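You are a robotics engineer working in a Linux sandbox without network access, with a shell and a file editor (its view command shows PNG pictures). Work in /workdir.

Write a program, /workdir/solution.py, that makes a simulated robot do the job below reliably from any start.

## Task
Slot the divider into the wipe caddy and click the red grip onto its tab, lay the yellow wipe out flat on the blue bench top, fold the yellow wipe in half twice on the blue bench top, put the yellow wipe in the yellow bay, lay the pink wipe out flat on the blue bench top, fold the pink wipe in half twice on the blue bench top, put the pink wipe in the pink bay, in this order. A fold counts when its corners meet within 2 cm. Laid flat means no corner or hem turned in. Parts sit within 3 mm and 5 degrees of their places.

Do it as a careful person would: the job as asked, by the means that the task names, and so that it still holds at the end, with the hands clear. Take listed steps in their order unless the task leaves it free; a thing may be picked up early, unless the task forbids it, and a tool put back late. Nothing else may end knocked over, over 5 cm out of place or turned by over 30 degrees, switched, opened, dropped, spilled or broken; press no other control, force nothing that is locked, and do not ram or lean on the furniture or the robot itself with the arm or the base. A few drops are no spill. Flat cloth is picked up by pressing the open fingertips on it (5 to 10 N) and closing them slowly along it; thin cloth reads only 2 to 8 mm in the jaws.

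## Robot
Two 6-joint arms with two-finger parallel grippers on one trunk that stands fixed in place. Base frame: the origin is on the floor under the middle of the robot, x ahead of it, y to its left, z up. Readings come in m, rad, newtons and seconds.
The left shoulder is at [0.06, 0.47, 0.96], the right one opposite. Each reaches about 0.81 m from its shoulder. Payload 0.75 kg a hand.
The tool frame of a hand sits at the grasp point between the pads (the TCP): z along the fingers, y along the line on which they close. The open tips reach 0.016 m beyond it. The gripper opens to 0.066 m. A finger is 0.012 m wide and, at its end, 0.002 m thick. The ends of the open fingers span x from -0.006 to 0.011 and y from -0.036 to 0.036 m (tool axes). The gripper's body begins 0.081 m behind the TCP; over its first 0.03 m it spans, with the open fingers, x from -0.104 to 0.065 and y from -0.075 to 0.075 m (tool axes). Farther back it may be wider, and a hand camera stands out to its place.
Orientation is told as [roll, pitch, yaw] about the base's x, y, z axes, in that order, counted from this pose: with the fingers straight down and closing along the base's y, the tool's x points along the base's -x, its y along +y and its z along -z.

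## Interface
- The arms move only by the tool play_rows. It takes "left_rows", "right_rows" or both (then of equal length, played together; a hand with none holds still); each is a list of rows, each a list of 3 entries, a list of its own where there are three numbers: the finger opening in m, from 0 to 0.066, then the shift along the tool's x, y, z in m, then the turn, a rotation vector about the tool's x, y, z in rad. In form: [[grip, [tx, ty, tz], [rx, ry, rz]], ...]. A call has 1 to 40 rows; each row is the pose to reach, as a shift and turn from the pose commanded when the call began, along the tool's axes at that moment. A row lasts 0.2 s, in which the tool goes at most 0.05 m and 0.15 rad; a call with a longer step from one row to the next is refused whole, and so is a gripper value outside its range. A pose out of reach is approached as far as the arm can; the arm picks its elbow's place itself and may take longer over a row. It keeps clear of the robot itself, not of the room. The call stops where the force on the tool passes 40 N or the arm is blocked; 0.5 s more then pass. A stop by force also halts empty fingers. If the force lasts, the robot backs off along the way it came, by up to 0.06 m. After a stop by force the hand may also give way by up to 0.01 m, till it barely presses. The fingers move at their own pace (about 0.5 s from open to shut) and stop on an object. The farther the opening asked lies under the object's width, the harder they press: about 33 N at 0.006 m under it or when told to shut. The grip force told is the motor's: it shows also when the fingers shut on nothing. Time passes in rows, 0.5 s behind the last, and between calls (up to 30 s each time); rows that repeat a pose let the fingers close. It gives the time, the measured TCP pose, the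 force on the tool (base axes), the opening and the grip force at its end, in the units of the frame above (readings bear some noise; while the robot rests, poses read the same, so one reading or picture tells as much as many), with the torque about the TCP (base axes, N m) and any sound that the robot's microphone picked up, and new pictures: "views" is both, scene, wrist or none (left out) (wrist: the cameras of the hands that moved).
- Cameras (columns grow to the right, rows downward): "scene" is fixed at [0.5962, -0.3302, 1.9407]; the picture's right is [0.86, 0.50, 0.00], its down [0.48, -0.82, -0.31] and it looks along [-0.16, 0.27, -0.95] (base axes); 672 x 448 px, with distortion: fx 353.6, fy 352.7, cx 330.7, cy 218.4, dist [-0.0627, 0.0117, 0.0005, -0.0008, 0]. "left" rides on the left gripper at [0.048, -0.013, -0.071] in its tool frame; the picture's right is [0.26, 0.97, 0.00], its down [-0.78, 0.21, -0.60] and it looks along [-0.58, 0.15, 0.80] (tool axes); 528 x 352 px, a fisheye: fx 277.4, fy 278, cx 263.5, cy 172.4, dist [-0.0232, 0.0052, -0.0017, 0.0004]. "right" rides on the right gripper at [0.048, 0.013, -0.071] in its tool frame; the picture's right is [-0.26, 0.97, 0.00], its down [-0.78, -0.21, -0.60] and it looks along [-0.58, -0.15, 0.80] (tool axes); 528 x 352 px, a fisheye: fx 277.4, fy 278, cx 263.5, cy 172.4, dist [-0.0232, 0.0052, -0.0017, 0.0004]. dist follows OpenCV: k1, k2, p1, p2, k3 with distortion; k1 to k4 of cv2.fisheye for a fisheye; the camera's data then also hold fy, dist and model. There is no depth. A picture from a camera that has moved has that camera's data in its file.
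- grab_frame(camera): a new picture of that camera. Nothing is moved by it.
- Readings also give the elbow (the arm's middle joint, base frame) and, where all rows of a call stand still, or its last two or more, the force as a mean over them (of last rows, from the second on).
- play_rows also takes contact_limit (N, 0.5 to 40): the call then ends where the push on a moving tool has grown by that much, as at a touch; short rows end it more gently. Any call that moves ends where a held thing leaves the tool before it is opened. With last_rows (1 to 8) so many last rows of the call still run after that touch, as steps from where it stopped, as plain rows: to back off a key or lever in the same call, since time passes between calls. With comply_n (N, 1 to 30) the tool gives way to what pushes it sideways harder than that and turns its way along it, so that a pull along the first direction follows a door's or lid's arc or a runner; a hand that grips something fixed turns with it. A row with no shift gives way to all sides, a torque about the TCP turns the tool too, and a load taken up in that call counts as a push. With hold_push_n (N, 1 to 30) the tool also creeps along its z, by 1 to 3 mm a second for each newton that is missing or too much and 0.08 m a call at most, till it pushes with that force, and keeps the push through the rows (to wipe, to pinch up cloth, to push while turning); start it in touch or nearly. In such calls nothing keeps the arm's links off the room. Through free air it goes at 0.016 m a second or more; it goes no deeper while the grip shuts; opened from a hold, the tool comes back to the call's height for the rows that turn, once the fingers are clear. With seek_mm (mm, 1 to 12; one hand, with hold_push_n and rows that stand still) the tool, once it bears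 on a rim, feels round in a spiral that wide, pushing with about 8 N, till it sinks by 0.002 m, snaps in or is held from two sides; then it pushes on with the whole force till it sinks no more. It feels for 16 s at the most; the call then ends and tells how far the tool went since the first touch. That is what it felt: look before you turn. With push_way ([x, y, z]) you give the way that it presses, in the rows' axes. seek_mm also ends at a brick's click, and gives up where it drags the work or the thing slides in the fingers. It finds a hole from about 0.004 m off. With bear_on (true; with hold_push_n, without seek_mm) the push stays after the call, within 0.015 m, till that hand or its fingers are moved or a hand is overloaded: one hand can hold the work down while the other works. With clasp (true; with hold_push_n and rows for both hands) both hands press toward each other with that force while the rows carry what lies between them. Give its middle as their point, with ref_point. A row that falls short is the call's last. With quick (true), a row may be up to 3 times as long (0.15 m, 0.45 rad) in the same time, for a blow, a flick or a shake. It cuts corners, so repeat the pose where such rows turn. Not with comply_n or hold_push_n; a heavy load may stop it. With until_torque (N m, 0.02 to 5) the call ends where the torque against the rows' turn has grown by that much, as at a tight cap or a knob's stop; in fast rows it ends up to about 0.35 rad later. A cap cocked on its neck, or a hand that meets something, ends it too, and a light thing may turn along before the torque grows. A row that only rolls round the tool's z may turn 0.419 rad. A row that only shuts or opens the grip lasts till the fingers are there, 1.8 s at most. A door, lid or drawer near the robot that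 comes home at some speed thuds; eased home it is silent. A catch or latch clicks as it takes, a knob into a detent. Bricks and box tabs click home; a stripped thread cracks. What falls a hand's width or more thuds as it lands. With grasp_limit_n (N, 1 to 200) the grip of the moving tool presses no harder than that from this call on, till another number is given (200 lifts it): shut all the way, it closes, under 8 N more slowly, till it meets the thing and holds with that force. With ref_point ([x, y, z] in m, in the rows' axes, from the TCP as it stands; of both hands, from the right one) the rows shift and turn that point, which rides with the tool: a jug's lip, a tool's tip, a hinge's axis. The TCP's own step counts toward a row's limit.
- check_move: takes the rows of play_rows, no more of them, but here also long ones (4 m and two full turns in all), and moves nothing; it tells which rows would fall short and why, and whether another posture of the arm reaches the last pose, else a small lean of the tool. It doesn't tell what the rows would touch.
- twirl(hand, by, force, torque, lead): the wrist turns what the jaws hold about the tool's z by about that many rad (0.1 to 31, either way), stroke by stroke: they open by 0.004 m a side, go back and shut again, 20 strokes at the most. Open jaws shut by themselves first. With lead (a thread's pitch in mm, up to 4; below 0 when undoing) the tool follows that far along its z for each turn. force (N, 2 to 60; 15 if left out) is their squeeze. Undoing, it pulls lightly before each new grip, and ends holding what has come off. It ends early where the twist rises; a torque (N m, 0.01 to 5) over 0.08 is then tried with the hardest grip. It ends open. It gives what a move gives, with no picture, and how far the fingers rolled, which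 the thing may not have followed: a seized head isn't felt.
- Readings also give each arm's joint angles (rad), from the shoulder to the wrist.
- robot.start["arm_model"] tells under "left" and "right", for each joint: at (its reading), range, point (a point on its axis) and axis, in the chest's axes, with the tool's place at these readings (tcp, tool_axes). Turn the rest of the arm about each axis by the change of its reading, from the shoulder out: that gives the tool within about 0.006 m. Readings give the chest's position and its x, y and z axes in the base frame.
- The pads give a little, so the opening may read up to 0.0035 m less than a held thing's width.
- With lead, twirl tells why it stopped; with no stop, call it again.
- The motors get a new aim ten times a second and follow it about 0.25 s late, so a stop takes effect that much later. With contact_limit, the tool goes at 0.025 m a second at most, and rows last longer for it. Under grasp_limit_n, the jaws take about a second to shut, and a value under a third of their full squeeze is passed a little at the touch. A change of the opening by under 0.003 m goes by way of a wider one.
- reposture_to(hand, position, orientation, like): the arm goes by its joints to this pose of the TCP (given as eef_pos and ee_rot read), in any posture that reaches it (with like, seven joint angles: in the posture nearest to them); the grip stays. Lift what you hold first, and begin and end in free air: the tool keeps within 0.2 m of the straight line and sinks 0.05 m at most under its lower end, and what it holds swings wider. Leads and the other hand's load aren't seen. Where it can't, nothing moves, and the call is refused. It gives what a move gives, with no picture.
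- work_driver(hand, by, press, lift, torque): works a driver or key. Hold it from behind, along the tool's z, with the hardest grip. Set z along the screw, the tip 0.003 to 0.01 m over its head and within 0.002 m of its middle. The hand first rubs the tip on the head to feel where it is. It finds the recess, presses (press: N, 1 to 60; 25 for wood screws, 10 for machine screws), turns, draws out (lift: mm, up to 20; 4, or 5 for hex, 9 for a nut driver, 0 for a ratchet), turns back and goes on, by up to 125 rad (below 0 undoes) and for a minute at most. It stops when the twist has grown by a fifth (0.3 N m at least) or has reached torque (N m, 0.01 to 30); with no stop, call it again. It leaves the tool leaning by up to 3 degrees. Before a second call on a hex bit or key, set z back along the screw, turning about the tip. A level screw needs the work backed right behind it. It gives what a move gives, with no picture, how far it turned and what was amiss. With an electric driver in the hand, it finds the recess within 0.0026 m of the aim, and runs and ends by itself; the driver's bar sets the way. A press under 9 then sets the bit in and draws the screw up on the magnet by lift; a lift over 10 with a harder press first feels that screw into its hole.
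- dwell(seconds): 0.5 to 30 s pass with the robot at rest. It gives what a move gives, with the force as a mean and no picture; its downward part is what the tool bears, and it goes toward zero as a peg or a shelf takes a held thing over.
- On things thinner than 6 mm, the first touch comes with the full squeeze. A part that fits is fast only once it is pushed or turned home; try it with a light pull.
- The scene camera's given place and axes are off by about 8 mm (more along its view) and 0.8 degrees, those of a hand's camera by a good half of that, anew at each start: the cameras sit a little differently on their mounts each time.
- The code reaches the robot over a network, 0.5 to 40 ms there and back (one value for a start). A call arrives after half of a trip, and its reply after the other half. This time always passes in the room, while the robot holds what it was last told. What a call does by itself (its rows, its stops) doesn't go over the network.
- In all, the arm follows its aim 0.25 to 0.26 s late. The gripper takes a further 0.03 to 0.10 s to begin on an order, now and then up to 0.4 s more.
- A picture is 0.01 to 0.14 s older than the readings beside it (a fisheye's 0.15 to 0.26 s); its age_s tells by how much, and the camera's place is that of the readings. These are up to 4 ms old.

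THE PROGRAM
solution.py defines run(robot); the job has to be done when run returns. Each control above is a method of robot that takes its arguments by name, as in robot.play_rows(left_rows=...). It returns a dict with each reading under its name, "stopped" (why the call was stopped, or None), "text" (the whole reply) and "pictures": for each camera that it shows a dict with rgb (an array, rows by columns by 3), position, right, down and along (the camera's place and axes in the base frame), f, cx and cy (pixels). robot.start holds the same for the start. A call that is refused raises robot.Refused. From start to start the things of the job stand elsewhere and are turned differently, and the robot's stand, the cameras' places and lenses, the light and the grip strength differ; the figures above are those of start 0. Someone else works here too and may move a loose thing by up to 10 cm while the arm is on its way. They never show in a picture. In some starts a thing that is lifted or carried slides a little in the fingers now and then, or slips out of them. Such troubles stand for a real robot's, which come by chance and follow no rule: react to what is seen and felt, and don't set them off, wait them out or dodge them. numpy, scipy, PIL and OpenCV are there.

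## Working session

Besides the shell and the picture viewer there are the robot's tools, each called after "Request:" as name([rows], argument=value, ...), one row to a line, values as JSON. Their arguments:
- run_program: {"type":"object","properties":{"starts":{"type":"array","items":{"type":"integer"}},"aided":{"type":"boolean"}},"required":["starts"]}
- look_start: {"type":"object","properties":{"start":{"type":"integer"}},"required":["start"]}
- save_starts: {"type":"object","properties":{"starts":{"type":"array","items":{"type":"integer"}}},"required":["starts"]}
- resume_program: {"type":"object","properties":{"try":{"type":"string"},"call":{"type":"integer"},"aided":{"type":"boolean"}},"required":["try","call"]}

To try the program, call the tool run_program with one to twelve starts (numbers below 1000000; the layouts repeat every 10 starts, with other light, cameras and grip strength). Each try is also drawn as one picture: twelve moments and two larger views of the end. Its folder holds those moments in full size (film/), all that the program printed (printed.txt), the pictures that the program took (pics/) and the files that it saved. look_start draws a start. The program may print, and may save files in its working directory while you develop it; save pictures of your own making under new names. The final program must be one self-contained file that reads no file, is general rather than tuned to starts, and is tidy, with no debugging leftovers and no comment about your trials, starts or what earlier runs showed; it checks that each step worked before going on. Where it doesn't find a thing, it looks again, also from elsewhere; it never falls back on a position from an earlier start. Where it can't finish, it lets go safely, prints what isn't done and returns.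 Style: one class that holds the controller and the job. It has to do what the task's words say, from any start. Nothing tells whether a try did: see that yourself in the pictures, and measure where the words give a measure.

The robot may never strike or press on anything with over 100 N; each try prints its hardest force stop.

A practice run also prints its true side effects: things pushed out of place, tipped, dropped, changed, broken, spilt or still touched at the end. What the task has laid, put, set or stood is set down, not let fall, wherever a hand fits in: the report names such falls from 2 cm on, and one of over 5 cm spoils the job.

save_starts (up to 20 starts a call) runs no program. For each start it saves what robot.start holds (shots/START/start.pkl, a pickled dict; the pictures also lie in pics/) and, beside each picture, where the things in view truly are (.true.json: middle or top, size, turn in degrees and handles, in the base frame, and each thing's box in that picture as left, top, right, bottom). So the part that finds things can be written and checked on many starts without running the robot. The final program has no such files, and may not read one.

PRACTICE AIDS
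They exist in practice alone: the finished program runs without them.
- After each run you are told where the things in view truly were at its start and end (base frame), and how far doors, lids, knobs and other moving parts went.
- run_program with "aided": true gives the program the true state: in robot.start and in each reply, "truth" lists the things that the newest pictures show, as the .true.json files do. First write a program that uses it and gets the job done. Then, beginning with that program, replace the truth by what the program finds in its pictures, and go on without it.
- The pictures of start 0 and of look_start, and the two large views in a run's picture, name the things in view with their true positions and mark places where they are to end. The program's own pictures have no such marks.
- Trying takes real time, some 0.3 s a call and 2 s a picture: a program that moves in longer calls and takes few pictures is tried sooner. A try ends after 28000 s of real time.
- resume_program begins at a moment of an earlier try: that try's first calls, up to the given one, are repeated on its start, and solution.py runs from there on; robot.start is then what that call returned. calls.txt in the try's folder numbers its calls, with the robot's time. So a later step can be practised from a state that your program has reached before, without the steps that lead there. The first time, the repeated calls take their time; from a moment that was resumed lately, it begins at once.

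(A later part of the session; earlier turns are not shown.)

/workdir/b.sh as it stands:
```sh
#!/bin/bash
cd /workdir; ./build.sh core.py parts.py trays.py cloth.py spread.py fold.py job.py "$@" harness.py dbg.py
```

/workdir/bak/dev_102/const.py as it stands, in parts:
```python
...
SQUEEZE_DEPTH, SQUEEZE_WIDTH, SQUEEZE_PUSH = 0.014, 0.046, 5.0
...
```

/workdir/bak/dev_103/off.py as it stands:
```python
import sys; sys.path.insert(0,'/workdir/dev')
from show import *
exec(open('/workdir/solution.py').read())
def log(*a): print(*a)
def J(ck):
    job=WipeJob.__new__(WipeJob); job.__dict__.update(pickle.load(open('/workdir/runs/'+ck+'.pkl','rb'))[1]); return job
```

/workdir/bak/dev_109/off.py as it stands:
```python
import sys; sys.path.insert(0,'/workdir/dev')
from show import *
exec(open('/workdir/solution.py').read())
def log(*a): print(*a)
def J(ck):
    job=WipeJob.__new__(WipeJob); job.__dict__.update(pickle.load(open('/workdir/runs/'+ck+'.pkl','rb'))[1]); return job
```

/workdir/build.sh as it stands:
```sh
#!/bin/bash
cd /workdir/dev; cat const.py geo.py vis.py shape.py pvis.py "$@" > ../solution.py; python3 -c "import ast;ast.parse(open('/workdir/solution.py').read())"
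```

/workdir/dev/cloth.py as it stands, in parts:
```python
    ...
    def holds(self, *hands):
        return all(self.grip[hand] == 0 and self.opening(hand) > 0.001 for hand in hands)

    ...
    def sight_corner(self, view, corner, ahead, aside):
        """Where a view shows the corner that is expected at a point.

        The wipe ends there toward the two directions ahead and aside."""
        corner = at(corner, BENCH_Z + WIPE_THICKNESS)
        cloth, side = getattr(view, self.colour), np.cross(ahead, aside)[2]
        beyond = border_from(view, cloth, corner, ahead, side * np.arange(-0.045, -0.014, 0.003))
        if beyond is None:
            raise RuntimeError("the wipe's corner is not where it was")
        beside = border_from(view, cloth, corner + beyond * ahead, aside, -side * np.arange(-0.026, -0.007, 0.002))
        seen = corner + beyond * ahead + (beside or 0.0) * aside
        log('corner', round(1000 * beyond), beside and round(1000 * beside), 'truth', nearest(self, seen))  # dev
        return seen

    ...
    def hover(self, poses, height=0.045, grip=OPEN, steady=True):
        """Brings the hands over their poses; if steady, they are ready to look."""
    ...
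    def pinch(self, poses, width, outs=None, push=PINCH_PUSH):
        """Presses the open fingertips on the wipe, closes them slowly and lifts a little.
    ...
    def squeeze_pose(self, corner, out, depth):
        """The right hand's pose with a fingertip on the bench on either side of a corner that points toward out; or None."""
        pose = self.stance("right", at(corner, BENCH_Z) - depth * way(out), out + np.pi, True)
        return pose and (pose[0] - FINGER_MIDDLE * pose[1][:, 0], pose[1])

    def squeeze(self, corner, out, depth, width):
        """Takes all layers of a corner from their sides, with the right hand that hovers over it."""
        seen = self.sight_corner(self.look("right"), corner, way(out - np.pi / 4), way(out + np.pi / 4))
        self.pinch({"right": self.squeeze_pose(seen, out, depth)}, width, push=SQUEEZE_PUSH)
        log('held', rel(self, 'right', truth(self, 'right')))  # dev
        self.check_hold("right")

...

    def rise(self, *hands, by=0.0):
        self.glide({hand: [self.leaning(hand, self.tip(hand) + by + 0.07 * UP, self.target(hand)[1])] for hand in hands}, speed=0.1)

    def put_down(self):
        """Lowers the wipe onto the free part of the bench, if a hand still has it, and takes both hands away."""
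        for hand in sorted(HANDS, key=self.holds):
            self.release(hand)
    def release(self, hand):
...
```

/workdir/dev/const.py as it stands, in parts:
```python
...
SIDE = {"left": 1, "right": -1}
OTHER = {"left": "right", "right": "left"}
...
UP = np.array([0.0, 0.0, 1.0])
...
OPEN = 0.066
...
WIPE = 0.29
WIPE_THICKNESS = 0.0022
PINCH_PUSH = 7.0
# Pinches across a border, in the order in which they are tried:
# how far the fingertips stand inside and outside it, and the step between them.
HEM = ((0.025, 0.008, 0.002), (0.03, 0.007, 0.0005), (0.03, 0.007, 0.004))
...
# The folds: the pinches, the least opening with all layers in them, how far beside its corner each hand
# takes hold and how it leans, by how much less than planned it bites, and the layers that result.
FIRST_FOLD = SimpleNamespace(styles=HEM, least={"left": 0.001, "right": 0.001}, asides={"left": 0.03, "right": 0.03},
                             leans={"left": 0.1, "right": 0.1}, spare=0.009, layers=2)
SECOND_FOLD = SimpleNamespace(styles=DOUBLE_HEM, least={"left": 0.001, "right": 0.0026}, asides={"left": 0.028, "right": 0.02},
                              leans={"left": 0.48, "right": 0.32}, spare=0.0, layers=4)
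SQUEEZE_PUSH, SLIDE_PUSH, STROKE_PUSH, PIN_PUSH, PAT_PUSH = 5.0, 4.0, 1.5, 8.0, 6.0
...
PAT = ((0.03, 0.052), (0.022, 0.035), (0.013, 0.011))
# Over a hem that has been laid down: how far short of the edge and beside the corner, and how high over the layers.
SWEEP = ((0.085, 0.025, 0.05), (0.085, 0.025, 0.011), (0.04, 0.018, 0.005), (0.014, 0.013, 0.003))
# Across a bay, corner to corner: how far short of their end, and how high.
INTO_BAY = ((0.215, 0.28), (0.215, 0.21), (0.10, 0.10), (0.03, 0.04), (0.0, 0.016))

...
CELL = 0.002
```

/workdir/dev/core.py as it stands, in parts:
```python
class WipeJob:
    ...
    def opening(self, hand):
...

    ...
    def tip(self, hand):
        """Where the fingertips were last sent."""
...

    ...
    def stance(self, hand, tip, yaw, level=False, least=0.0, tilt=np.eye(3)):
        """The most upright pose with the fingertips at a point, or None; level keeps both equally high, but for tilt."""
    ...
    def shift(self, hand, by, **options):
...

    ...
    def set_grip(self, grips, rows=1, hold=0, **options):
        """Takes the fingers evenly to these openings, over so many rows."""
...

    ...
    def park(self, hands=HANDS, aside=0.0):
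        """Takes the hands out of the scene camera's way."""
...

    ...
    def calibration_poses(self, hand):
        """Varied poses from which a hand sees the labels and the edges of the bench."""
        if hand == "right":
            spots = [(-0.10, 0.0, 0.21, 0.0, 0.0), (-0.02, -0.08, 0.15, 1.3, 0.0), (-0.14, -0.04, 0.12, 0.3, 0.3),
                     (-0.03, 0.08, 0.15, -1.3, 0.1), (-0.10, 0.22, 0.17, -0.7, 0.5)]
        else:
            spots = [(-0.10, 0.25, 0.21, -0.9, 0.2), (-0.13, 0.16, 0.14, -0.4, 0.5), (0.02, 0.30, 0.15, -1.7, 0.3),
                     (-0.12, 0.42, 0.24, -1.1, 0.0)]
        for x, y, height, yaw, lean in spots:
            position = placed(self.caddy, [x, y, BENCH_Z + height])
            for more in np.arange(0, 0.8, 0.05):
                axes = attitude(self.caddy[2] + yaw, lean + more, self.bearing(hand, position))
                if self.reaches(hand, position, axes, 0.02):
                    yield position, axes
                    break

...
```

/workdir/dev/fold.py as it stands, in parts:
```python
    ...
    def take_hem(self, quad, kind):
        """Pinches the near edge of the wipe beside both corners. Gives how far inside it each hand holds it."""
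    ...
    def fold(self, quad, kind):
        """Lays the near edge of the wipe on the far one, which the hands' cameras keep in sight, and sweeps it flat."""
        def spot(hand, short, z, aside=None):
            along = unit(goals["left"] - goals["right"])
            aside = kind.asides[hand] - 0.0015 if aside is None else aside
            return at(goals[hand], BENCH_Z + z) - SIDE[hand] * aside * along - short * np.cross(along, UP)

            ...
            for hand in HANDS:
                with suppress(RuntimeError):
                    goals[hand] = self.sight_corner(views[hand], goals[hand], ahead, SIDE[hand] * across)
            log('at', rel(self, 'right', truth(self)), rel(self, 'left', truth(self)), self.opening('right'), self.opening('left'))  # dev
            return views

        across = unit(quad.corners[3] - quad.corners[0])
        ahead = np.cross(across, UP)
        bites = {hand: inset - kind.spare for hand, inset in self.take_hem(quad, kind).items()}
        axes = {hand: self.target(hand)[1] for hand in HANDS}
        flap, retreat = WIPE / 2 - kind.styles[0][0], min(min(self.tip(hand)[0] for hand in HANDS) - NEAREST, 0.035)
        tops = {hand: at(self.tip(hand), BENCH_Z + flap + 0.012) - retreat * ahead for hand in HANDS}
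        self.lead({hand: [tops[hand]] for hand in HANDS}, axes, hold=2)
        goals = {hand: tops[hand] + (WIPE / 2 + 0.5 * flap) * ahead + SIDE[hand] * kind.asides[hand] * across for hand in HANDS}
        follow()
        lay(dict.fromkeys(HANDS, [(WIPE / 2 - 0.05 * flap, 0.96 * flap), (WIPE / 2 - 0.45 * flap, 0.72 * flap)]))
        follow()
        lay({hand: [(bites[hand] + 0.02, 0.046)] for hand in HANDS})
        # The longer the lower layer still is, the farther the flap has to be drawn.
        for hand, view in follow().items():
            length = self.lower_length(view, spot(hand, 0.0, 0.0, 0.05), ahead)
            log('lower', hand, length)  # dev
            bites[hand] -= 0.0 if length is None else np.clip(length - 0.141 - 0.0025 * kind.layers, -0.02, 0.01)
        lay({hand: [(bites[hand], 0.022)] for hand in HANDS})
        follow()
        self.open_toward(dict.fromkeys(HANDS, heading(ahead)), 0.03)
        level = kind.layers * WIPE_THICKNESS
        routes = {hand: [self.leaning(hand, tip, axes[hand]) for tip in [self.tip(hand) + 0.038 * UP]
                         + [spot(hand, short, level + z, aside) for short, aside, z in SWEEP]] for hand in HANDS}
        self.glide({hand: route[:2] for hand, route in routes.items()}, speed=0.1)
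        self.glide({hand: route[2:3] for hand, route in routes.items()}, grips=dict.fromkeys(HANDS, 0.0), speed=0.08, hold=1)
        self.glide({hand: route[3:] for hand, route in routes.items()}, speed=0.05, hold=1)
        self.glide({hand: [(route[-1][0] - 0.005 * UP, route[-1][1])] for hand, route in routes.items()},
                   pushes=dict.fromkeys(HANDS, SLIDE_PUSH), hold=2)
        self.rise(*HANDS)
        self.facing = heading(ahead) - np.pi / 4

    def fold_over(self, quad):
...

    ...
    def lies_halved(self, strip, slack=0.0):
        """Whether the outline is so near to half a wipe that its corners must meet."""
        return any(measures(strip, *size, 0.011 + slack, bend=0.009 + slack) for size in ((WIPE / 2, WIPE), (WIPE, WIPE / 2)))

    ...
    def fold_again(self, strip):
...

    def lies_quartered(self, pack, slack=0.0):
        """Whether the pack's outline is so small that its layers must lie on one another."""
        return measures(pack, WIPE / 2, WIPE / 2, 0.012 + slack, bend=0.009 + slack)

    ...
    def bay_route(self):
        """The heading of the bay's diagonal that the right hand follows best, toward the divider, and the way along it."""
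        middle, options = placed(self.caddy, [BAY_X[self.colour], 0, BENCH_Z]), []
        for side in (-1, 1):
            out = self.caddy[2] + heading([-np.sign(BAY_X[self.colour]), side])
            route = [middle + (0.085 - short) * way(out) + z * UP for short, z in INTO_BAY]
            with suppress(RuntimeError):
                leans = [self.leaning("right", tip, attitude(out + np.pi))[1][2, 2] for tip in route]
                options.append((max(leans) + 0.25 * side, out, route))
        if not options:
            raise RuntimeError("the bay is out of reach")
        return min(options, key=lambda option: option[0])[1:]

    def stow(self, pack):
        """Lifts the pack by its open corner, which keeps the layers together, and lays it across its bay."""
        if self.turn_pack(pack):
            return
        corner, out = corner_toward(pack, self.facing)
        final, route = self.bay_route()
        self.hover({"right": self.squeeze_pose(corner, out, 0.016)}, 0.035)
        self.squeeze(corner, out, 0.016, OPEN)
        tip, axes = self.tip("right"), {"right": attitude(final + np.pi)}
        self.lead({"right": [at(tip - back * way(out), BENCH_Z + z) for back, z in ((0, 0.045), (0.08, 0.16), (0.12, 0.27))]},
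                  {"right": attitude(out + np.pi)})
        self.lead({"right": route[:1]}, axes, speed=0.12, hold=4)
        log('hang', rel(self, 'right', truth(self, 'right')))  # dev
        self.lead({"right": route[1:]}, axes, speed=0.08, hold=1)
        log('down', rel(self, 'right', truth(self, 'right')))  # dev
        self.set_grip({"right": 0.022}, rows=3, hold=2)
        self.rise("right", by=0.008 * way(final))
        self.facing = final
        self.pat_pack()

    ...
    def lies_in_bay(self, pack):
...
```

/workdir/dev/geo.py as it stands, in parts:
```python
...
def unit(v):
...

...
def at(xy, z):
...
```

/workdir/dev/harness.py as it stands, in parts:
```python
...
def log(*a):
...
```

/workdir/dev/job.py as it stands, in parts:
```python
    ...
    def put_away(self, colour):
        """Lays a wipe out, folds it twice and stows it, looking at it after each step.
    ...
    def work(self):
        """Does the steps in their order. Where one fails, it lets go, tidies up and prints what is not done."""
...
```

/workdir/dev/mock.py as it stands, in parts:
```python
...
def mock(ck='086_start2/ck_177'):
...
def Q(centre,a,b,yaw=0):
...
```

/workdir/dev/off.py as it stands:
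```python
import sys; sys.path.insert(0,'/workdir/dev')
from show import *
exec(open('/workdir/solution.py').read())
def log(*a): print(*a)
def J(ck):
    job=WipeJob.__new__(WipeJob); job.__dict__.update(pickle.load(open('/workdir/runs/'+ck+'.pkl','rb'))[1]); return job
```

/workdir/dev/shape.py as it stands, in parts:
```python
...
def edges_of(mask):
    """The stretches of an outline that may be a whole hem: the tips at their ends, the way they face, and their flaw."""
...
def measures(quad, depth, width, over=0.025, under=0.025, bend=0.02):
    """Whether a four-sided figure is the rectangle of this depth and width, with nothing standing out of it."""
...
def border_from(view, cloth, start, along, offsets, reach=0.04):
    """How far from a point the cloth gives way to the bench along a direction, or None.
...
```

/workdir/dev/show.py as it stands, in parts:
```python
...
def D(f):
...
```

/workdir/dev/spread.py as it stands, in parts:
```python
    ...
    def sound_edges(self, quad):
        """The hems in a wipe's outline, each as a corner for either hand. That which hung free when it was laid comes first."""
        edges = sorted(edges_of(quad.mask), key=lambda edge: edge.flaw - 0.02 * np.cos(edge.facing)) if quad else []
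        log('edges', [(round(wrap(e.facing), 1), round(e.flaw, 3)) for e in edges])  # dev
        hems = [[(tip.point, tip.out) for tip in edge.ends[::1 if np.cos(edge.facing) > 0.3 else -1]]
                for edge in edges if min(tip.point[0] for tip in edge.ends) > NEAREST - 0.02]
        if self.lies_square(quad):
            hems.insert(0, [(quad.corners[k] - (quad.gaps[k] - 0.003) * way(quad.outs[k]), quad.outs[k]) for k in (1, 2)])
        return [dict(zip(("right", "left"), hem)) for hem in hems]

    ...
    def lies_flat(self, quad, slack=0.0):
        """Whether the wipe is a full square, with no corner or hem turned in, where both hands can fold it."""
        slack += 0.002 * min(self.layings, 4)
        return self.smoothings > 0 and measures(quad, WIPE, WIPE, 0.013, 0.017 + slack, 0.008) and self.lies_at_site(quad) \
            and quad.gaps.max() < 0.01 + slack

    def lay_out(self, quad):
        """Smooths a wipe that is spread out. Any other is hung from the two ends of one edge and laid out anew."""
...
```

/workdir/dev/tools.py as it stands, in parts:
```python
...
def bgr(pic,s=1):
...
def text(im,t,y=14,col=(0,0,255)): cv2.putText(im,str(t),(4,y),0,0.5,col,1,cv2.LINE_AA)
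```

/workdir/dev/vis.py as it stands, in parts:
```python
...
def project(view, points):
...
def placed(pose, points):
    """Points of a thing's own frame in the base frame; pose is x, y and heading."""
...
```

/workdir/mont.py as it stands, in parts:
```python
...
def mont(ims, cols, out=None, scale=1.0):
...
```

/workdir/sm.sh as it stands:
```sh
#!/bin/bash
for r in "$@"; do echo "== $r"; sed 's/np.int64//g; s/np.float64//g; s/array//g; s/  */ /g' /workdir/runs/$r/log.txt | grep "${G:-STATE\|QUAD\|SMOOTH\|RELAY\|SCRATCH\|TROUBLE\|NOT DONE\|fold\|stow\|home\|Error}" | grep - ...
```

View /workdir/v/m.png

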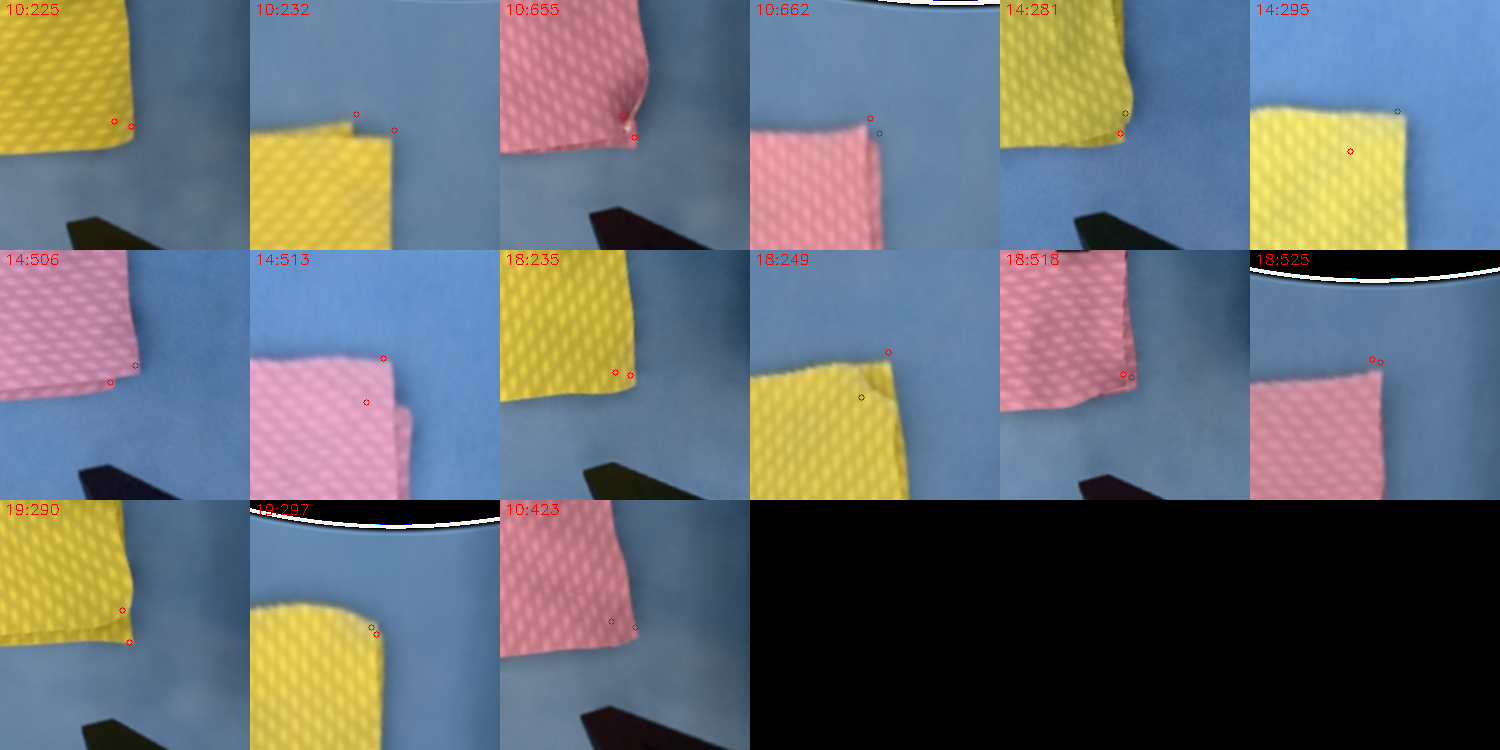

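```bash
cd /workdir && cp -r dev bak/dev_112 && python3 - <<'E'
import re
def sub(f,a,b):
    s=open('dev/'+f).read(); assert s.count(a)==1,(f,a,s.count(a)); open('dev/'+f,'w').write(s.replace(a,b))
sub('spread.py','''== "right":
                self.release("right")''','''== "right":
                self.shift("right", 0.05 * UP)
                self.release("right")''')
sub('cloth.py','''    def rise(self, *hands, by=0.0):
''','''    def rise(self, *hands, by=0.0):
        """Lifts the hands off the wipe. Fingers that have caught some of it open first."""
        for hand in filter(self.holds, hands):
            log('CAUGHT', hand, self.opening(hand))  # dev
            self.set_grip({hand: 0.016}, rows=2, hold=1)
''')
sub('spread.py','''        edges = sorted(edges_of(quad.mask), key=lambda edge: edge.flaw - 0.02 * np.cos(edge.facing)) if quad else []
''','''        if quad is None or quad.mask.sum() * CELL ** 2 < 0.62 * WIPE ** 2:
            return []
        edges = sorted(edges_of(quad.mask), key=lambda edge: edge.flaw - 0.02 * np.cos(edge.facing))
''')
sub('spread.py','measures(quad, WIPE, WIPE, 0.013, 0.017 + slack, 0.008)','measures(quad, WIPE, WIPE, 0.013, 0.008 + 1.5 * slack, 0.008)')
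sub('fold.py','0.011 + slack, bend=0.009 + slack)','0.012 + slack, 0.011 + slack, 0.006 + slack)')
sub('fold.py','0.012 + slack, bend=0.009 + slack)','0.012 + slack, 0.01 + slack, 0.006 + slack)')
sub('fold.py','self.squeeze_pose(corner, out, 0.016)}','self.squeeze_pose(corner, out, SQUEEZE_DEPTH)}')
sub('fold.py','self.squeeze(corner, out, 0.016, OPEN)','self.squeeze(corner, out, SQUEEZE_DEPTH, OPEN)')
sub('const.py','PINCH_PUSH = 7.0\n','PINCH_PUSH = 7.0\nSQUEEZE_DEPTH = 0.026\n')
sub('fold.py','''            aside = kind.asides[hand] - 0.0015 if aside is None else aside
''','''            aside = kind.asides[hand] - 0.0015 + (tucks[hand] - tucks[OTHER[hand]]) / 2 if aside is None else aside
''')
sub('fold.py','''        bites = {hand: inset - kind.spare for hand, inset in self.take_hem(quad, kind).items()}
''','''        # The tip of a far corner that looks blunt lies inside the outline; the flap is aimed at that tip.
        tucks = dict(zip(("right", "left"), np.clip(2 * (quad.gaps[1:3] - 0.006), 0, kind.tuck)))
        bites = {hand: inset - kind.spare + tucks[hand] for hand, inset in self.take_hem(quad, kind).items()}
''')
sub('const.py','spare=0.009, layers=2','spare=0.01, tuck=0.011, layers=2')
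sub('const.py','spare=0.0, layers=4','spare=0.0, tuck=0.0, layers=4')
sub('const.py','by how much less than planned it bites, and the layers that result.','by how much less than planned it bites, how far inside the outline a far\n# corner may be taken to lie, and the layers that result.')
E
grep -n "def shift" -A8 dev/core.py; grep -n "def move" -A12 dev/core.py; sed 's/np.int64//g; s/np.float64//g; s/array//g; s/  */ /g' runs/112_start14/log.txt | awk -F'[][ ]' '$2>=25 && $2<=82' | cut -c1-190; cat dev/parts.py | sed -n 1,150p
```

```text
219:    def shift(self, hand, by, **options):
220-        return self.move(hand, self.target(hand)[0] + by, **options)
221-
222-    def swing(self, poses, floor=None, **options):
223-        """Moves the hands to their poses by their joints; between its ends the way stays above floor."""
224-        def raised(hand, q, lowest):
225-            position, axes = self.forward(hand, q)
226-            arm = self.joints(hand, at(position, max(position[2], lowest)), axes)[:3]
227-            return np.r_[arm, q[3], q[4] + (q[1:3] - arm[1:3]).sum() * np.cos(q[3]), q[5]]
214:    def move(self, hand, position, axes=None, grip=None, **options):
215-        axes = self.target(hand)[1] if axes is None else axes
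216-        grips = None if grip is None else {hand: grip}
217-        return self.glide({hand: [(np.asarray(position, float), axes)]}, grips=grips, **options)
218-
219-    def shift(self, hand, by, **options):
220-        return self.move(hand, self.target(hand)[0] + by, **options)
221-
222-    def swing(self, poses, floor=None, **options):
223-        """Moves the hands to their poses by their joints; between its ends the way stays above floor."""
224-        def raised(hand, q, lowest):
225-            position, axes = self.forward(hand, q)
226-            arm = self.joints(hand, at(position, max(position[2], lowest)), axes)[:3]
[25 58s 102r] CHECKPOINT done calibrating the arms
[26 58s 104r] fit_caddy 149 149 [-0. -0. 2.3]
[29 64s 115r] sight_part [-10.9 0.5 3.5] share 0.57 truth err (([-6.5, -0.9]), (-0.6))
[32 68s 124r] sight_part [-0.3 0.2 0.8] share 0.57 truth err (([-6.7, -0.8]), (-0.6))
[35 73s 131r] taken 0.0029
[39 77s 143r] fit_caddy 108 104 [0. 0.1 4.5]
[40 77s 145r] above [0.406, -0.3, 0.836] 90.0 0 [0.803, 0.87] tool err [ 0.5 0.6 -0.9] 0.0029
[42 86s 162r] worked 0.0027
[44 88s 167r] STOP stopped in row 3 (right hand): the force on the tool passed its limit at 43 N (the readings are from after the stop); the commanded pose is now the measured one
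[45 89s 169r] home 0.017524194891277767
[49 101s 198r] worked 0.0099
[51 110s 214r] worked 0.0096
[53 119s 231r] worked 0.0087
[55 127s 248r] worked 0.0081
[59 133s 258r] fit_caddy 149 149 [ 1.1 -0. 2.6]
[62 138s 266r] sight_part [ -5.5 0.3 -25. ] share 0.58 truth err (([-7.7, -1.3]), (-0.4))
[65 143s 275r] sight_part [0.1 0.4 0.4] share 0.59 truth err (([-7.5, -0.8]), (-0.4))
[68 147s 281r] taken 0.0029
[72 151s 291r] fit_caddy 109 104 [1. 0.3 4.1]
[73 151s 293r] above [0.405, -0.303, 0.836] 90.0 0 [0.803, 0.869] tool err [-0.8 -1.4 -1. ] 0.0029
[75 160s 308r] worked -0.0014
[78 163s 315r] home -0.0004309644672739754
[80 165s 319r] CHECKPOINT done slotting in the divider
[82 169s 326r] fit_caddy 149 149 [1.2 0. 2.1]

    # ------------------------------------------------------------ the divider and its grip

    def sight_part(self, boxes, pose, seat, spread):
        """The x, y and heading of a standing part, fitted in the right hand's picture; or None."""
        def pose_of(x):
            return placed(pose, [x[0], x[1], seat]), rot_z(pose[2] + x[2])

        self.anchor("right")
        view = self.look("right")
        x, share = fit_part(view, boxes, pose_of, np.array(spread), part_colours(view, boxes))
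        log('sight_part', (1000 * x).round(1), 'share %.2f' % share, 'truth err', part_error(np.r_[pose_of(x)[0][:2], pose[2] + x[2]], boxes))  # dev
        return np.r_[pose_of(x)[0][:2], pose[2] + x[2]] if share > 0.35 else None

    def over(self, point, yaw, level):
        """The right hand's pose with the fingertips at a point, turned by yaw or half a turn more."""
        bearing = self.bearing("right", point)
        pose = self.stance("right", point, bearing + wrap(yaw - bearing, np.pi), level)
        if pose is None:
            raise RuntimeError("the right hand cannot reach")
        return pose

    def take_part(self, boxes, pose, seat, height):
        """Looks at a part from two sides, grips it and lifts it. Gives its pose in the tool's axes, or None."""
        top = seat + boxes[-1, 0, 2] + boxes[-1, 1, 2] / 2
        self.swing({"right": self.over(at(pose, top + 0.085), pose[2] + np.pi / 2, False)}, grips={"right": OPEN})
        first = self.sight_part(boxes, pose, seat, [0.02, 0.02, 0.2])
        if first is None:
            return None
        self.swing({"right": self.over(at(first, top + 0.02), first[2], True)})
        pose = self.sight_part(boxes, first, seat, [0.0007, 0.005, 0.05])
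        if pose is None or np.linalg.norm((pose - first)[:2]) > 0.005:
            self.shift("right", 0.06 * UP)
            return None
        position, axes = self.over(at(pose, seat + height), pose[2], True)
        position, width = position - FINGER_MIDDLE * axes[:, 0], boxes[0, 1, 1]
        self.glide({"right": [(position + 0.03 * UP, axes), (position, axes)]}, grips={"right": width + 0.02}, speed=0.06)
        self.set_grip({"right": 0.0}, rows=3, hold=1)
        self.origin = position, axes = self.pose("right")
        along = axes.T @ way(pose[2]) * np.sign(axes[:, 1] @ way(pose[2] + np.pi / 2)) * [1, 0, 1]
        held = (at(pose, seat) - position) @ axes * [1, 0, 1], np.column_stack([along, [0, 1, 0], np.cross(along, [0, 1, 0])])
        if self.grips_part(boxes):
            self.shift("right", (CADDY_RIM + 0.02 - seat) * UP, speed=0.08)
        log('taken', self.opening('right'))  # dev
        if self.grips_part(boxes):
            return held
        self.release_part(boxes)
        return None

    def grips_part(self, boxes):
        return -0.0033 < self.opening("right") - boxes[0, 1, 1] < 0.002

    def release_part(self, boxes):
        self.set_grip({"right": boxes[0, 1, 1] + 0.022})
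        self.shift("right", 0.07 * UP)

    def raise_over(self, pose, height):
        """Takes what the right hand holds to a height over a pose, first upward, then across."""
        here = self.target("right")[0]
        self.move("right", at(here, max(here[2], pose[0][2] + height, CADDY_RIM + 0.065)))
        self.swing({"right": (pose[0] + height * UP, pose[1])})

    def return_part(self, boxes):
        """Sets a held part down where it was picked up."""
        self.raise_over(self.origin, 0.06)
        for attempt in range(TRIES):
            if self.work_in(self.origin, 0.03, 0.0, 0.0, 0.001 + 0.001 * attempt):
                break
        self.release_part(boxes)

    def bring(self, held, seat, height):
        """Takes a held part to a height over its seat in the caddy. Gives the tool's pose for the seat."""
        for _ in range(3):
            poses = [rot_z(self.caddy[2] + side * np.pi / 2) @ held[1].T for side in (1, -1)]
            poses = [(placed(self.caddy, seat) - axes @ held[0], axes) for axes in poses]
            poses = [pose for pose in poses if self.reaches("right", *pose, 0.006)]
            if not poses:
                raise RuntimeError("the caddy is out of reach")
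            self.raise_over(poses[0], height)
            self.anchor("right")
            seen = self.fit_caddy(self.look("right"), self.caddy)
            if seen is not None and apart(seen, self.caddy) < 0.007:
                break
            self.survey()
        return poses[0]

    def work_in(self, pose, start, end, along, across):
        """Lowers what the right hand holds between two heights over its seat, rubbing it to and fro.

        Gives whether it has come down."""
        position, axes = pose
        self.move("right", position + start * UP, axes, speed=0.05)
        angles = np.arange(33) * np.pi / 2
        sway = np.column_stack([across * np.sin(0.6 * angles), along * np.sin(angles), np.linspace(start, end, len(angles))])
        self.glide({"right": [(position + rot_z(heading(axes[:, 1])) @ step, axes) for step in [*sway, end * UP]]},
                   speed=0.04, hold=1)
        log('worked', (self.pose("right")[0][2] - position[2] - end).round(4))  # dev
        return self.pose("right")[0][2] < position[2] + end + 0.004

    def press_home(self, pose, force):
        """Presses what the right hand holds onto its seat. Gives how far above it the hand stays."""
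        self.move("right", *pose, speed=0.04)
        self.play({"right": [self.goal["right"]] * 3}, pushes={"right": force * np.arange(1, 4) / 3}, hold=1)
        height = self.pose("right")[0][2] - pose[0][2]
        self.play({"right": [self.goal["right"]]})
        log('home', height)  # dev
        return height

    def slot_divider(self):
        """Takes the divider from its rest and works it down into the caddy's slots.

        A divider that has missed them has tilted in the fingers, so it goes back into its rest."""
        for attempt in range(2 * TRIES):
            pose = find_divider(self.survey(), self.bench, self.caddy)
            held = None if pose is None else self.take_part(DIVIDER, pose, REST_SEAT, 0.034)
            if held is None:
                continue
            pose = self.bring(held, CADDY_FLOOR * UP, 0.06)
            show(self, DIVIDER, 'above')  # dev
            along, across = 0.003 + 0.001 * (attempt // 2 % 2), 0.001 + 0.001 * (attempt % 3)
            if self.work_in(pose, 0.041, 0.027, along, across) and self.press_home(pose, 6) < 0.009 and self.grips_part(DIVIDER):
                position, axes = self.pose("right")
                self.tab = (position + axes @ held[0] - at(self.caddy, 0)) @ rot_z(self.caddy[2])
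                self.release_part(DIVIDER)
                return
            self.return_part(DIVIDER)
        raise RuntimeError("the divider is not in its slots")

    def click_grip(self):
        """Takes the red grip and presses it onto the divider's tab until it snaps."""
        for _ in range(2 * TRIES):
            pose = find_grip(self.survey(), self.bench)
            held = None if pose is None else self.take_part(GRIP, pose, BENCH_Z, 0.006)
            for retry in range(0 if held is None else 3):
                pose = self.bring(held, at(self.tab, GRIP_SEAT), 0.035)
                show(self, GRIP, 'above')  # dev
                if not self.grips_part(GRIP):
                    break
                self.snapped = False
                if self.work_in(pose, 0.018, 0.006, 0.0015 + 0.001 * retry, 0.001 + 0.001 * retry):
                    self.press_home(pose, 12 + 6 * retry)
                if self.snapped:
                    self.release_part(GRIP)
                    return
            if self.grips_part(GRIP):
                self.return_part(GRIP)
        raise RuntimeError("the red grip has not clicked onto the tab")
```

```bash
cd /workdir && python3 - <<'E'
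def sub(f,a,b):
    s=open('dev/'+f).read(); assert s.count(a)==1,(f,a,s.count(a)); open('dev/'+f,'w').write(s.replace(a,b))
sub('fold.py','(0.085 - short)','(0.1 - SQUEEZE_DEPTH - short)')
sub('const.py','((0.215, 0.28), (0.215, 0.21), (0.10, 0.10), (0.03, 0.04), (0.0, 0.016))','((0.205, 0.27), (0.205, 0.2), (0.095, 0.095), (0.03, 0.04), (0.0, 0.016))')
E
cat > cmd.txt <<'E'
job.cap = 1120
job.work()
E
./b.sh; python3 - <<'E' 2>&1 | grep -v '^\[' | tail -22
exec(open('/workdir/dev/mock.py').read())
job=mock(); s=job.site; job.obstacles=[]
def T(n): print('---',n,round(job.robot.t)); job.robot.t=0
job.lower_length=lambda *a: 0.14
q=Q(s+[0.15,0,0],0.29,0.29); print(job.lies_flat(q), len(job.sound_edges(q)), job.sound_edges(None)); q.gaps[2]=0.011
job.fold_over(q); T('fold1'); job.park()
q=Q([0.457,0.041],0.29,0.145,0.05); print(job.lies_halved(q), job.sound_edges(q), job.lies_halved(None), job.lies_halved(q,0.005))
pk=Q([0.46,0.04],0.147,0.145,0.05); job.wipe_shape=lambda: (job.park(),pk)[1]
job.fold_again(q); T('fold2'); job.park(); print(job.lies_quartered(pk), job.facing)
job.stow(pk); T('turn pack'); job.park()
pk=Q([s[0]+0.1,job.wall+0.135],0.147,0.145,-1.9+np.pi/4)
bay=Q(placed(job.caddy,[-0.1,0,0]),0.145,0.145); job.wipe_shape=lambda: (job.park(),bay)[1]
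job.stow(pk); T('stow'); print(job.lies_in_bay(bay)); job.park()
p=job.stance('right',at(placed(job.caddy,[0.1,0,0]),0.742),0.3,True); job.hover({'right':p},0.08); job.pinch({'right':p},0.05); job.shift('right',0.05*UP); print(job.tip('right'),job.holds('right')); T('grab'); job.release('right'); T('release')
E
```

```text
at None None 0.002 0.002
at None None 0.002 0.002
lower left 0.14
lower right 0.14
at None None 0.002 0.002
CAUGHT left 0.002
CAUGHT right 0.002
--- fold1 35
True [] False True
down {'left': ([-0.9, -0.8, -4.4], np.float64(0.48)), 'right': ([-1.6, 0.6, -5.3], np.float64(0.32))}
pinched [0.002, 0.002]
down {'right': ([1.1, -1.1, -5.3], np.float64(0.32))}
pinched [0.002]
down {'right': ([1.1, -1.1, -5.4], np.float64(0.32))}
pinched [0.002]
Traceback (most recent call last):
  File "<stdin>", line 9, in <module>
  File "<string>", line 1910, in fold_again
  File "<string>", line 1844, in fold
  File "<string>", line 1812, in take_hem
  File "<string>", line 1435, in nip
RuntimeError: the wipe is not in the fingers
```

```bash
cd /workdir && cat > /tmp/t5.py <<'E'
exec(open('/workdir/dev/mock.py').read())
job=mock(); s=job.site; job.obstacles=[]
SECOND_FOLD.least['right']=0.001
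def T(n): print('---',n,round(job.robot.t)); job.robot.t=0
job.lower_length=lambda *a: 0.14
q=Q(s+[0.15,0,0],0.29,0.29); print(job.lies_flat(q), len(job.sound_edges(q)), job.sound_edges(None)); q.gaps[2]=0.011
job.lay_out(q); T('smooth'); print(job.lies_flat(q)); job.park()
job.lay_out(q); T('relay'); job.park()
job.fold_over(q); T('fold1'); job.park()
q=Q([0.457,0.041],0.29,0.145,0.05); print(job.lies_halved(q), job.sound_edges(q), job.lies_halved(None), job.lies_halved(q,0.005))
pk=Q([0.46,0.04],0.147,0.145,0.05); job.wipe_shape=lambda: (job.park(),pk)[1]
job.fold_again(q); T('fold2'); job.park(); print(job.lies_quartered(pk), job.facing)
job.stow(pk); T('turn pack'); job.park()
pk=Q([s[0]+0.1,job.wall+0.135],0.147,0.145,-1.9+np.pi/4)
bay=Q(placed(job.caddy,[-0.1,0,0]),0.145,0.145); job.wipe_shape=lambda: (job.park(),bay)[1]
job.stow(pk); T('stow'); print(job.lies_in_bay(bay)); job.park()
p=job.stance('right',at(placed(job.caddy,[0.1,0,0]),0.742),0.3,True); job.hover({'right':p},0.08); job.pinch({'right':p},0.05); job.shift('right',0.05*UP); print(job.tip('right'),job.holds('right')); T('grab'); job.release('right'); T('release')
E
python3 /tmp/t5.py 2>&1 | grep -v '^\[\|^down\|^pinched\|^at \|^lower\|^CAUGHT\|^stro' | tail -22; cat dev/shape.py | sed -n 1,64p
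```

```text
edges [(-0.0, np.float64(0.001)), (-1.6, np.float64(0.001)), (1.6, np.float64(0.001)), (3.1, np.float64(0.001))]
False 5 []
SMOOTH
--- smooth 36
False
edges [(-0.0, np.float64(0.001)), (-1.6, np.float64(0.001)), (1.6, np.float64(0.001)), (3.1, np.float64(0.001))]
span 0.422 reached 0.4267 [0.002, 0.002] yaws [-2.36, 2.34] [[-422, -106, -1060], [-422, -106, -1060], [-422, -106, -1060], [-422, -106, -1060]]
RELAY
lay from 0.35 [[-675, -106, -1060], [-675, -106, -1060], [-675, -106, -1060], [-675, -106, -1060]]
--- relay 49
--- fold1 41
True [] False True
--- fold2 38
True -0.7309821495867157
slid {'left': array([-3.7,  1.7, -3.2])}
--- turn pack 19
held None
hang None
--- stow 52
True
--- grab 18
--- release 15


# ---------------------------------------------------------------- the shape of a wipe

def border_of(mask):
    """Evenly spaced points, counter-clockwise, round the largest part of a map mask."""
    cells = max(cv2.findContours(np.uint8(mask), cv2.RETR_EXTERNAL, cv2.CHAIN_APPROX_NONE)[0], key=len)[:, 0, ::-1]
    points = ndimage.gaussian_filter1d(map_points(np.vstack([cells, cells[:1]])), 1.0, axis=0, mode="wrap")
    run = np.r_[0, np.cumsum(np.linalg.norm(np.diff(points, axis=0), axis=1))]
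    points = between(points, np.interp(np.arange(0, run[-1], CELL), run, np.arange(len(run))))
    return points if np.cross(points, np.roll(points, -1, 0))[:, 2].sum() > 0 else points[::-1]


def tips_of(mask, arm=14):
    """The pointed places of an outline, counter-clockwise: each with its point, way out and angle."""
    border = border_of(mask)
    back, ahead = (np.roll(border, side * arm, 0) - np.roll(border, side * 3, 0) for side in (1, -1))
    angles = np.arctan2(np.cross(ahead, back)[:, 2], np.sum(ahead * back, 1)) % (2 * np.pi)
    chords = np.linalg.norm(np.roll(border, arm, 0) - np.roll(border, -arm, 0), axis=1) + (angles > np.pi)
    return [SimpleNamespace(point=border[k], index=k, angle=angles[k], out=heading(-unit(back[k]) - unit(ahead[k])))
            for k in np.flatnonzero((chords == ndimage.minimum_filter1d(chords, arm + 1, mode="wrap")) & (angles < 2.5))]


def edges_of(mask):
    """The stretches of an outline that may be a whole hem: the tips at their ends, the way they face, and their flaw."""
    border, tips, edges = border_of(mask), [tip for tip in tips_of(mask) if 0.9 < tip.angle < 2.3], []
    for first, second in zip(tips, tips[1:] + tips[:1]):
        chord = second.point - first.point
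        length = np.linalg.norm(chord)
        if 0.72 * WIPE < length < 1.08 * WIPE:
            hem = np.roll(border, -first.index, 0)[:(second.index - first.index) % len(border)]
            stray = np.abs(np.cross(hem - first.point, chord)[:, 2]).max() / length
            flaw = 0.5 * abs(length - WIPE) + 0.5 * stray + 0.04 * (abs(first.angle - np.pi / 2) + abs(second.angle - np.pi / 2))
            edges += [SimpleNamespace(ends=(first, second), facing=heading(chord) - np.pi / 2, flaw=flaw)] * int(flaw < 0.08)
    return edges


def quad_of(mask):
    """The four-sided figure that fits an outline best, or None.

    Its corners run counter-clockwise from the near right one. gaps tells how far the outline
    stays from each corner, and bends how far it strays from the side that begins there."""
    border = border_of(mask)
    middle, length, width, yaw = box_of(border)
    corners = rectangle(middle, length, width, yaw)
    corners = np.roll(corners, -np.argmin(corners[:, 0] + corners[:, 1]), 0)
    for _ in range(3):
        sides = np.roll(corners, -1, 0) - corners
        lengths = np.linalg.norm(sides, axis=1)
        along = np.einsum("nkc,kc->nk", border[:, None] - corners, sides) / lengths
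        off = np.abs(np.cross(border[:, None] - corners, sides)[..., 2]) / lengths
        owned = (np.argmin(off, 1)[:, None] == np.arange(4)) & (along > 0.028) & (along < lengths - 0.028)
        if owned.sum(0).min() < 15:
            return None
        lines = [cv2.fitLine(np.float32(border[own, :2]), cv2.DIST_L1, 0, 1e-4, 1e-3)[:, 0] for own in owned.T]
        lines = np.array([[dy, -dx, dx * y - dy * x] for dx, dy, x, y in lines], float)
        meets = np.cross(np.roll(lines, 1, 0), lines)
        if np.abs(meets[:, 2]).min() < 0.5:
            return None
        corners = np.c_[meets[:, :2] / meets[:, 2:], border[:4, 2]]
    return SimpleNamespace(mask=mask, corners=corners, sides=np.linalg.norm(np.roll(corners, -1, 0) - corners, axis=1),
                           gaps=np.linalg.norm(border[:, None] - corners, axis=2).min(0), bends=np.where(owned, off, 0).max(0),
                           outs=[heading(unit(corners[k] - corners[k - 1]) + unit(corners[k] - corners[k - 3])) for k in range(4)])
```

```bash
cd /workdir && python3 - <<'E'
import sys,glob,re,os
sys.path.insert(0,'/workdir/dev')
from show import *
ims=[]
# wrist views at the last pose of the first fold
for r,n in ((10,202),(10,400),(10,632),(14,258),(14,483),(18,212),(18,495),(19,267)):
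    for k,c in ((n-1,'left'),(n,'right')):
        v=D('/workdir/runs/112_start%d/dbg/%d_%s.pkl'%(r,k,c)); im=bgr(v).copy()
        t=v.d['truth'][('pink' if n>350 else 'yellow')+' wipe']
        for p in t['own_corners']: cv2.circle(im,tuple(np.int32(project(v,np.array(p))).tolist()),5,(0,0,255),1)
        im=im[::-1,::-1][70:352,80:450].copy(); text(im,'%d:%d%s'%(r,k,c[0])); ims.append(im)
mont(ims,4,'/workdir/v/m.png',1.0)
E
```

```text
(no output)
```

View /workdir/v/m.png

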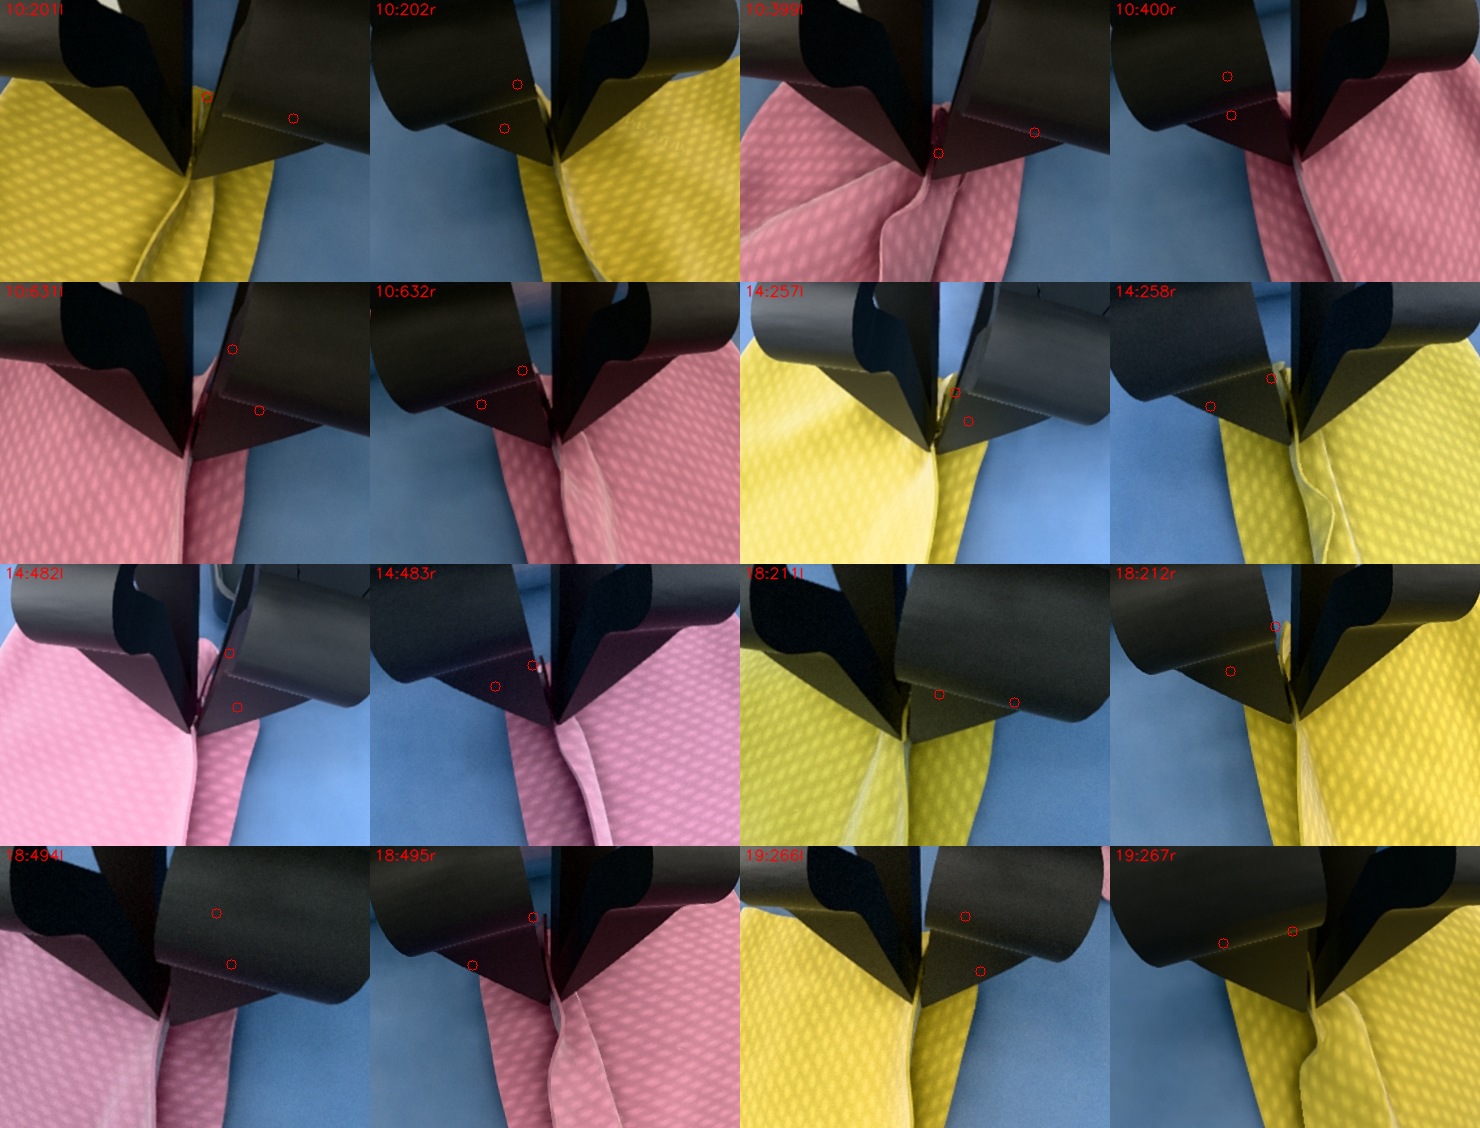

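```bash
cd /workdir && sed -n 76,90p dev/shape.py; python3 - <<'E'
exec(open('/workdir/dev/off.py').read())
# how many lines see the far edge in the last two sightings, by their distance from the corner
for r,n,col in ((10,632,'pink'),(14,258,'yellow'),(18,212,'yellow'),(19,267,'yellow'),(10,629,'pink'),(19,264,'yellow'),(19,261,'yellow'),(19,258,'yellow')):
    for k,c in ((n-1,'left'),(n,'right')):
        v=D('/workdir/runs/112_start%d/dbg/%d_%s.pkl'%(r,k,c)); C=np.array(v.d['truth'][col+' wipe']['own_corners'])
        low=C[np.argsort(C[:,2])[:2]]; low=low[np.argsort(low[:,1])]; across=unit((low[1]-low[0])*[1,1,0]); ahead=np.cross(across,UP)
        cor=at(low[1 if c=='left' else 0],0.7422); out=[]
        for a in (0.005,0.015,0.025,0.035,0.045,0.055,0.065):
            b=border_from(v,getattr(v,col),cor,ahead,-SIDE[c]*(a+np.linspace(-0.003,0.003,7))); out.append(None if b is None else round(1000*b))
        print(r,k,c,out)
E
```

```text
def border_from(view, cloth, start, along, offsets, reach=0.04):
    """How far from a point the cloth gives way to the bench along a direction, or None.

    It is looked for on lines that lie beside the point by the offsets, counted to the left."""
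    steps = np.arange(-reach, reach, 0.0005)
    pixels = project(view, start + offsets[:, None, None] * np.cross(UP, along) + steps[:, None] * along)
    cloth, bare = (sample(mask, pixels) > 0.5 for mask in (cloth, view.blue))
    ends = cloth[:, :-7] & ~cloth[:, 1:-6] & bare[:, 7:]
    found = [steps[np.flatnonzero(line)[-1]] for line in ends if line.any()]
    return np.median(found) if len(found) > 2 + len(offsets) // 20 else None
10 631 left [None, None, -3, -2, -1, -1, -1]
10 632 right [None, -4, -4, -3, -4, -4, -4]
14 257 left [None, 9, 7, 6, 5, 5, 4]
14 258 right [None, -3, -2, -1, -1, 0, 0]
18 211 left [None, -6, -5, -5, -5, -5, None]
18 212 right [None, None, -4, -4, -5, -5, -5]
19 266 left [None, 1, 0, -1, -1, -2, -2]
19 267 right [None, 4, 3, 3, 2, 2, 2]
10 628 left [-2, -2, -2, -2, -1, 0, 0]
10 629 right [-4, -4, -4, -3, -3, -4, -4]
19 263 left [-1, 1, 1, 0, -1, -1, -2]
19 264 right [4, 4, 4, 3, 2, 2, 2]
19 260 left [-1, 2, 0, -1, -1, -2, -2]
19 261 right [5, 5, 4, 3, 2, 2, 1]
19 257 left [0, 4, 1, 0, -1, -2, None]
19 258 right [7, 6, 5, 4, 4, 2, 2]
```

```bash
cd /workdir && python3 - <<'E'
def sub(f,a,b):
    s=open('dev/'+f).read(); assert s.count(a)==1,(f,a,s.count(a)); open('dev/'+f,'w').write(s.replace(a,b))
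sub('cloth.py','np.arange(-0.045, -0.014, 0.003)','np.arange(-0.054, -0.014, 0.003)')
sub('const.py','asides={"left": 0.03, "right": 0.03}','asides={"left": 0.045, "right": 0.045}')
sub('const.py','''how far short of the edge and beside the corner, and how high over the layers.
SWEEP = ((0.085, 0.025, 0.05), (0.085, 0.025, 0.011), (0.04, 0.018, 0.005), (0.014, 0.013, 0.003))''','''how far short of the edge, what share of the way from the pinch
# out to the corner, and how high over the layers.
SWEEP = ((0.085, 0.0, 0.05), (0.085, 0.0, 0.011), (0.04, 0.5, 0.005), (0.014, 1.0, 0.003))''')
sub('fold.py','''        def spot(hand, short, z, aside=None):
            along = unit(goals["left"] - goals["right"])
            aside = kind.asides[hand] - 0.0015 + (tucks[hand] - tucks[OTHER[hand]]) / 2 if aside is None else aside
''','''        def spot(hand, short, z, outward=0.0):
            along = unit(goals["left"] - goals["right"])
            aside = (1 - outward) * (kind.asides[hand] - 0.0015) + outward * 0.013 + (tucks[hand] - tucks[OTHER[hand]]) / 2
''')
sub('fold.py','spot(hand, 0.0, 0.0, 0.05), ahead)','spot(hand, 0.0, 0.0) - 0.025 * SIDE[hand] * across, ahead)')
sub('fold.py','spot(hand, short, level + z, aside) for short, aside, z in SWEEP','spot(hand, short, level + z, outward) for short, outward, z in SWEEP')
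E
./b.sh; python3 /tmp/t5.py 2>&1 | grep '^---\|Error\|File' ; cat cmd.txt
```

```text
--- smooth 36
--- relay 49
--- fold1 41
--- fold2 38
--- turn pack 19
--- stow 52
--- grab 18
--- release 15
job.cap = 1120
job.work()
```

```bash
cd /workdir && cat > cmd.txt <<'E'
job.cap = 640
for step in (job.prepare, job.slot_divider, job.click_grip, job.make_room):
    step()
try:
    job.put_away('yellow')
except RuntimeError as e:
    log('NOT DONE', e)
E
```

```text
(no output)
```

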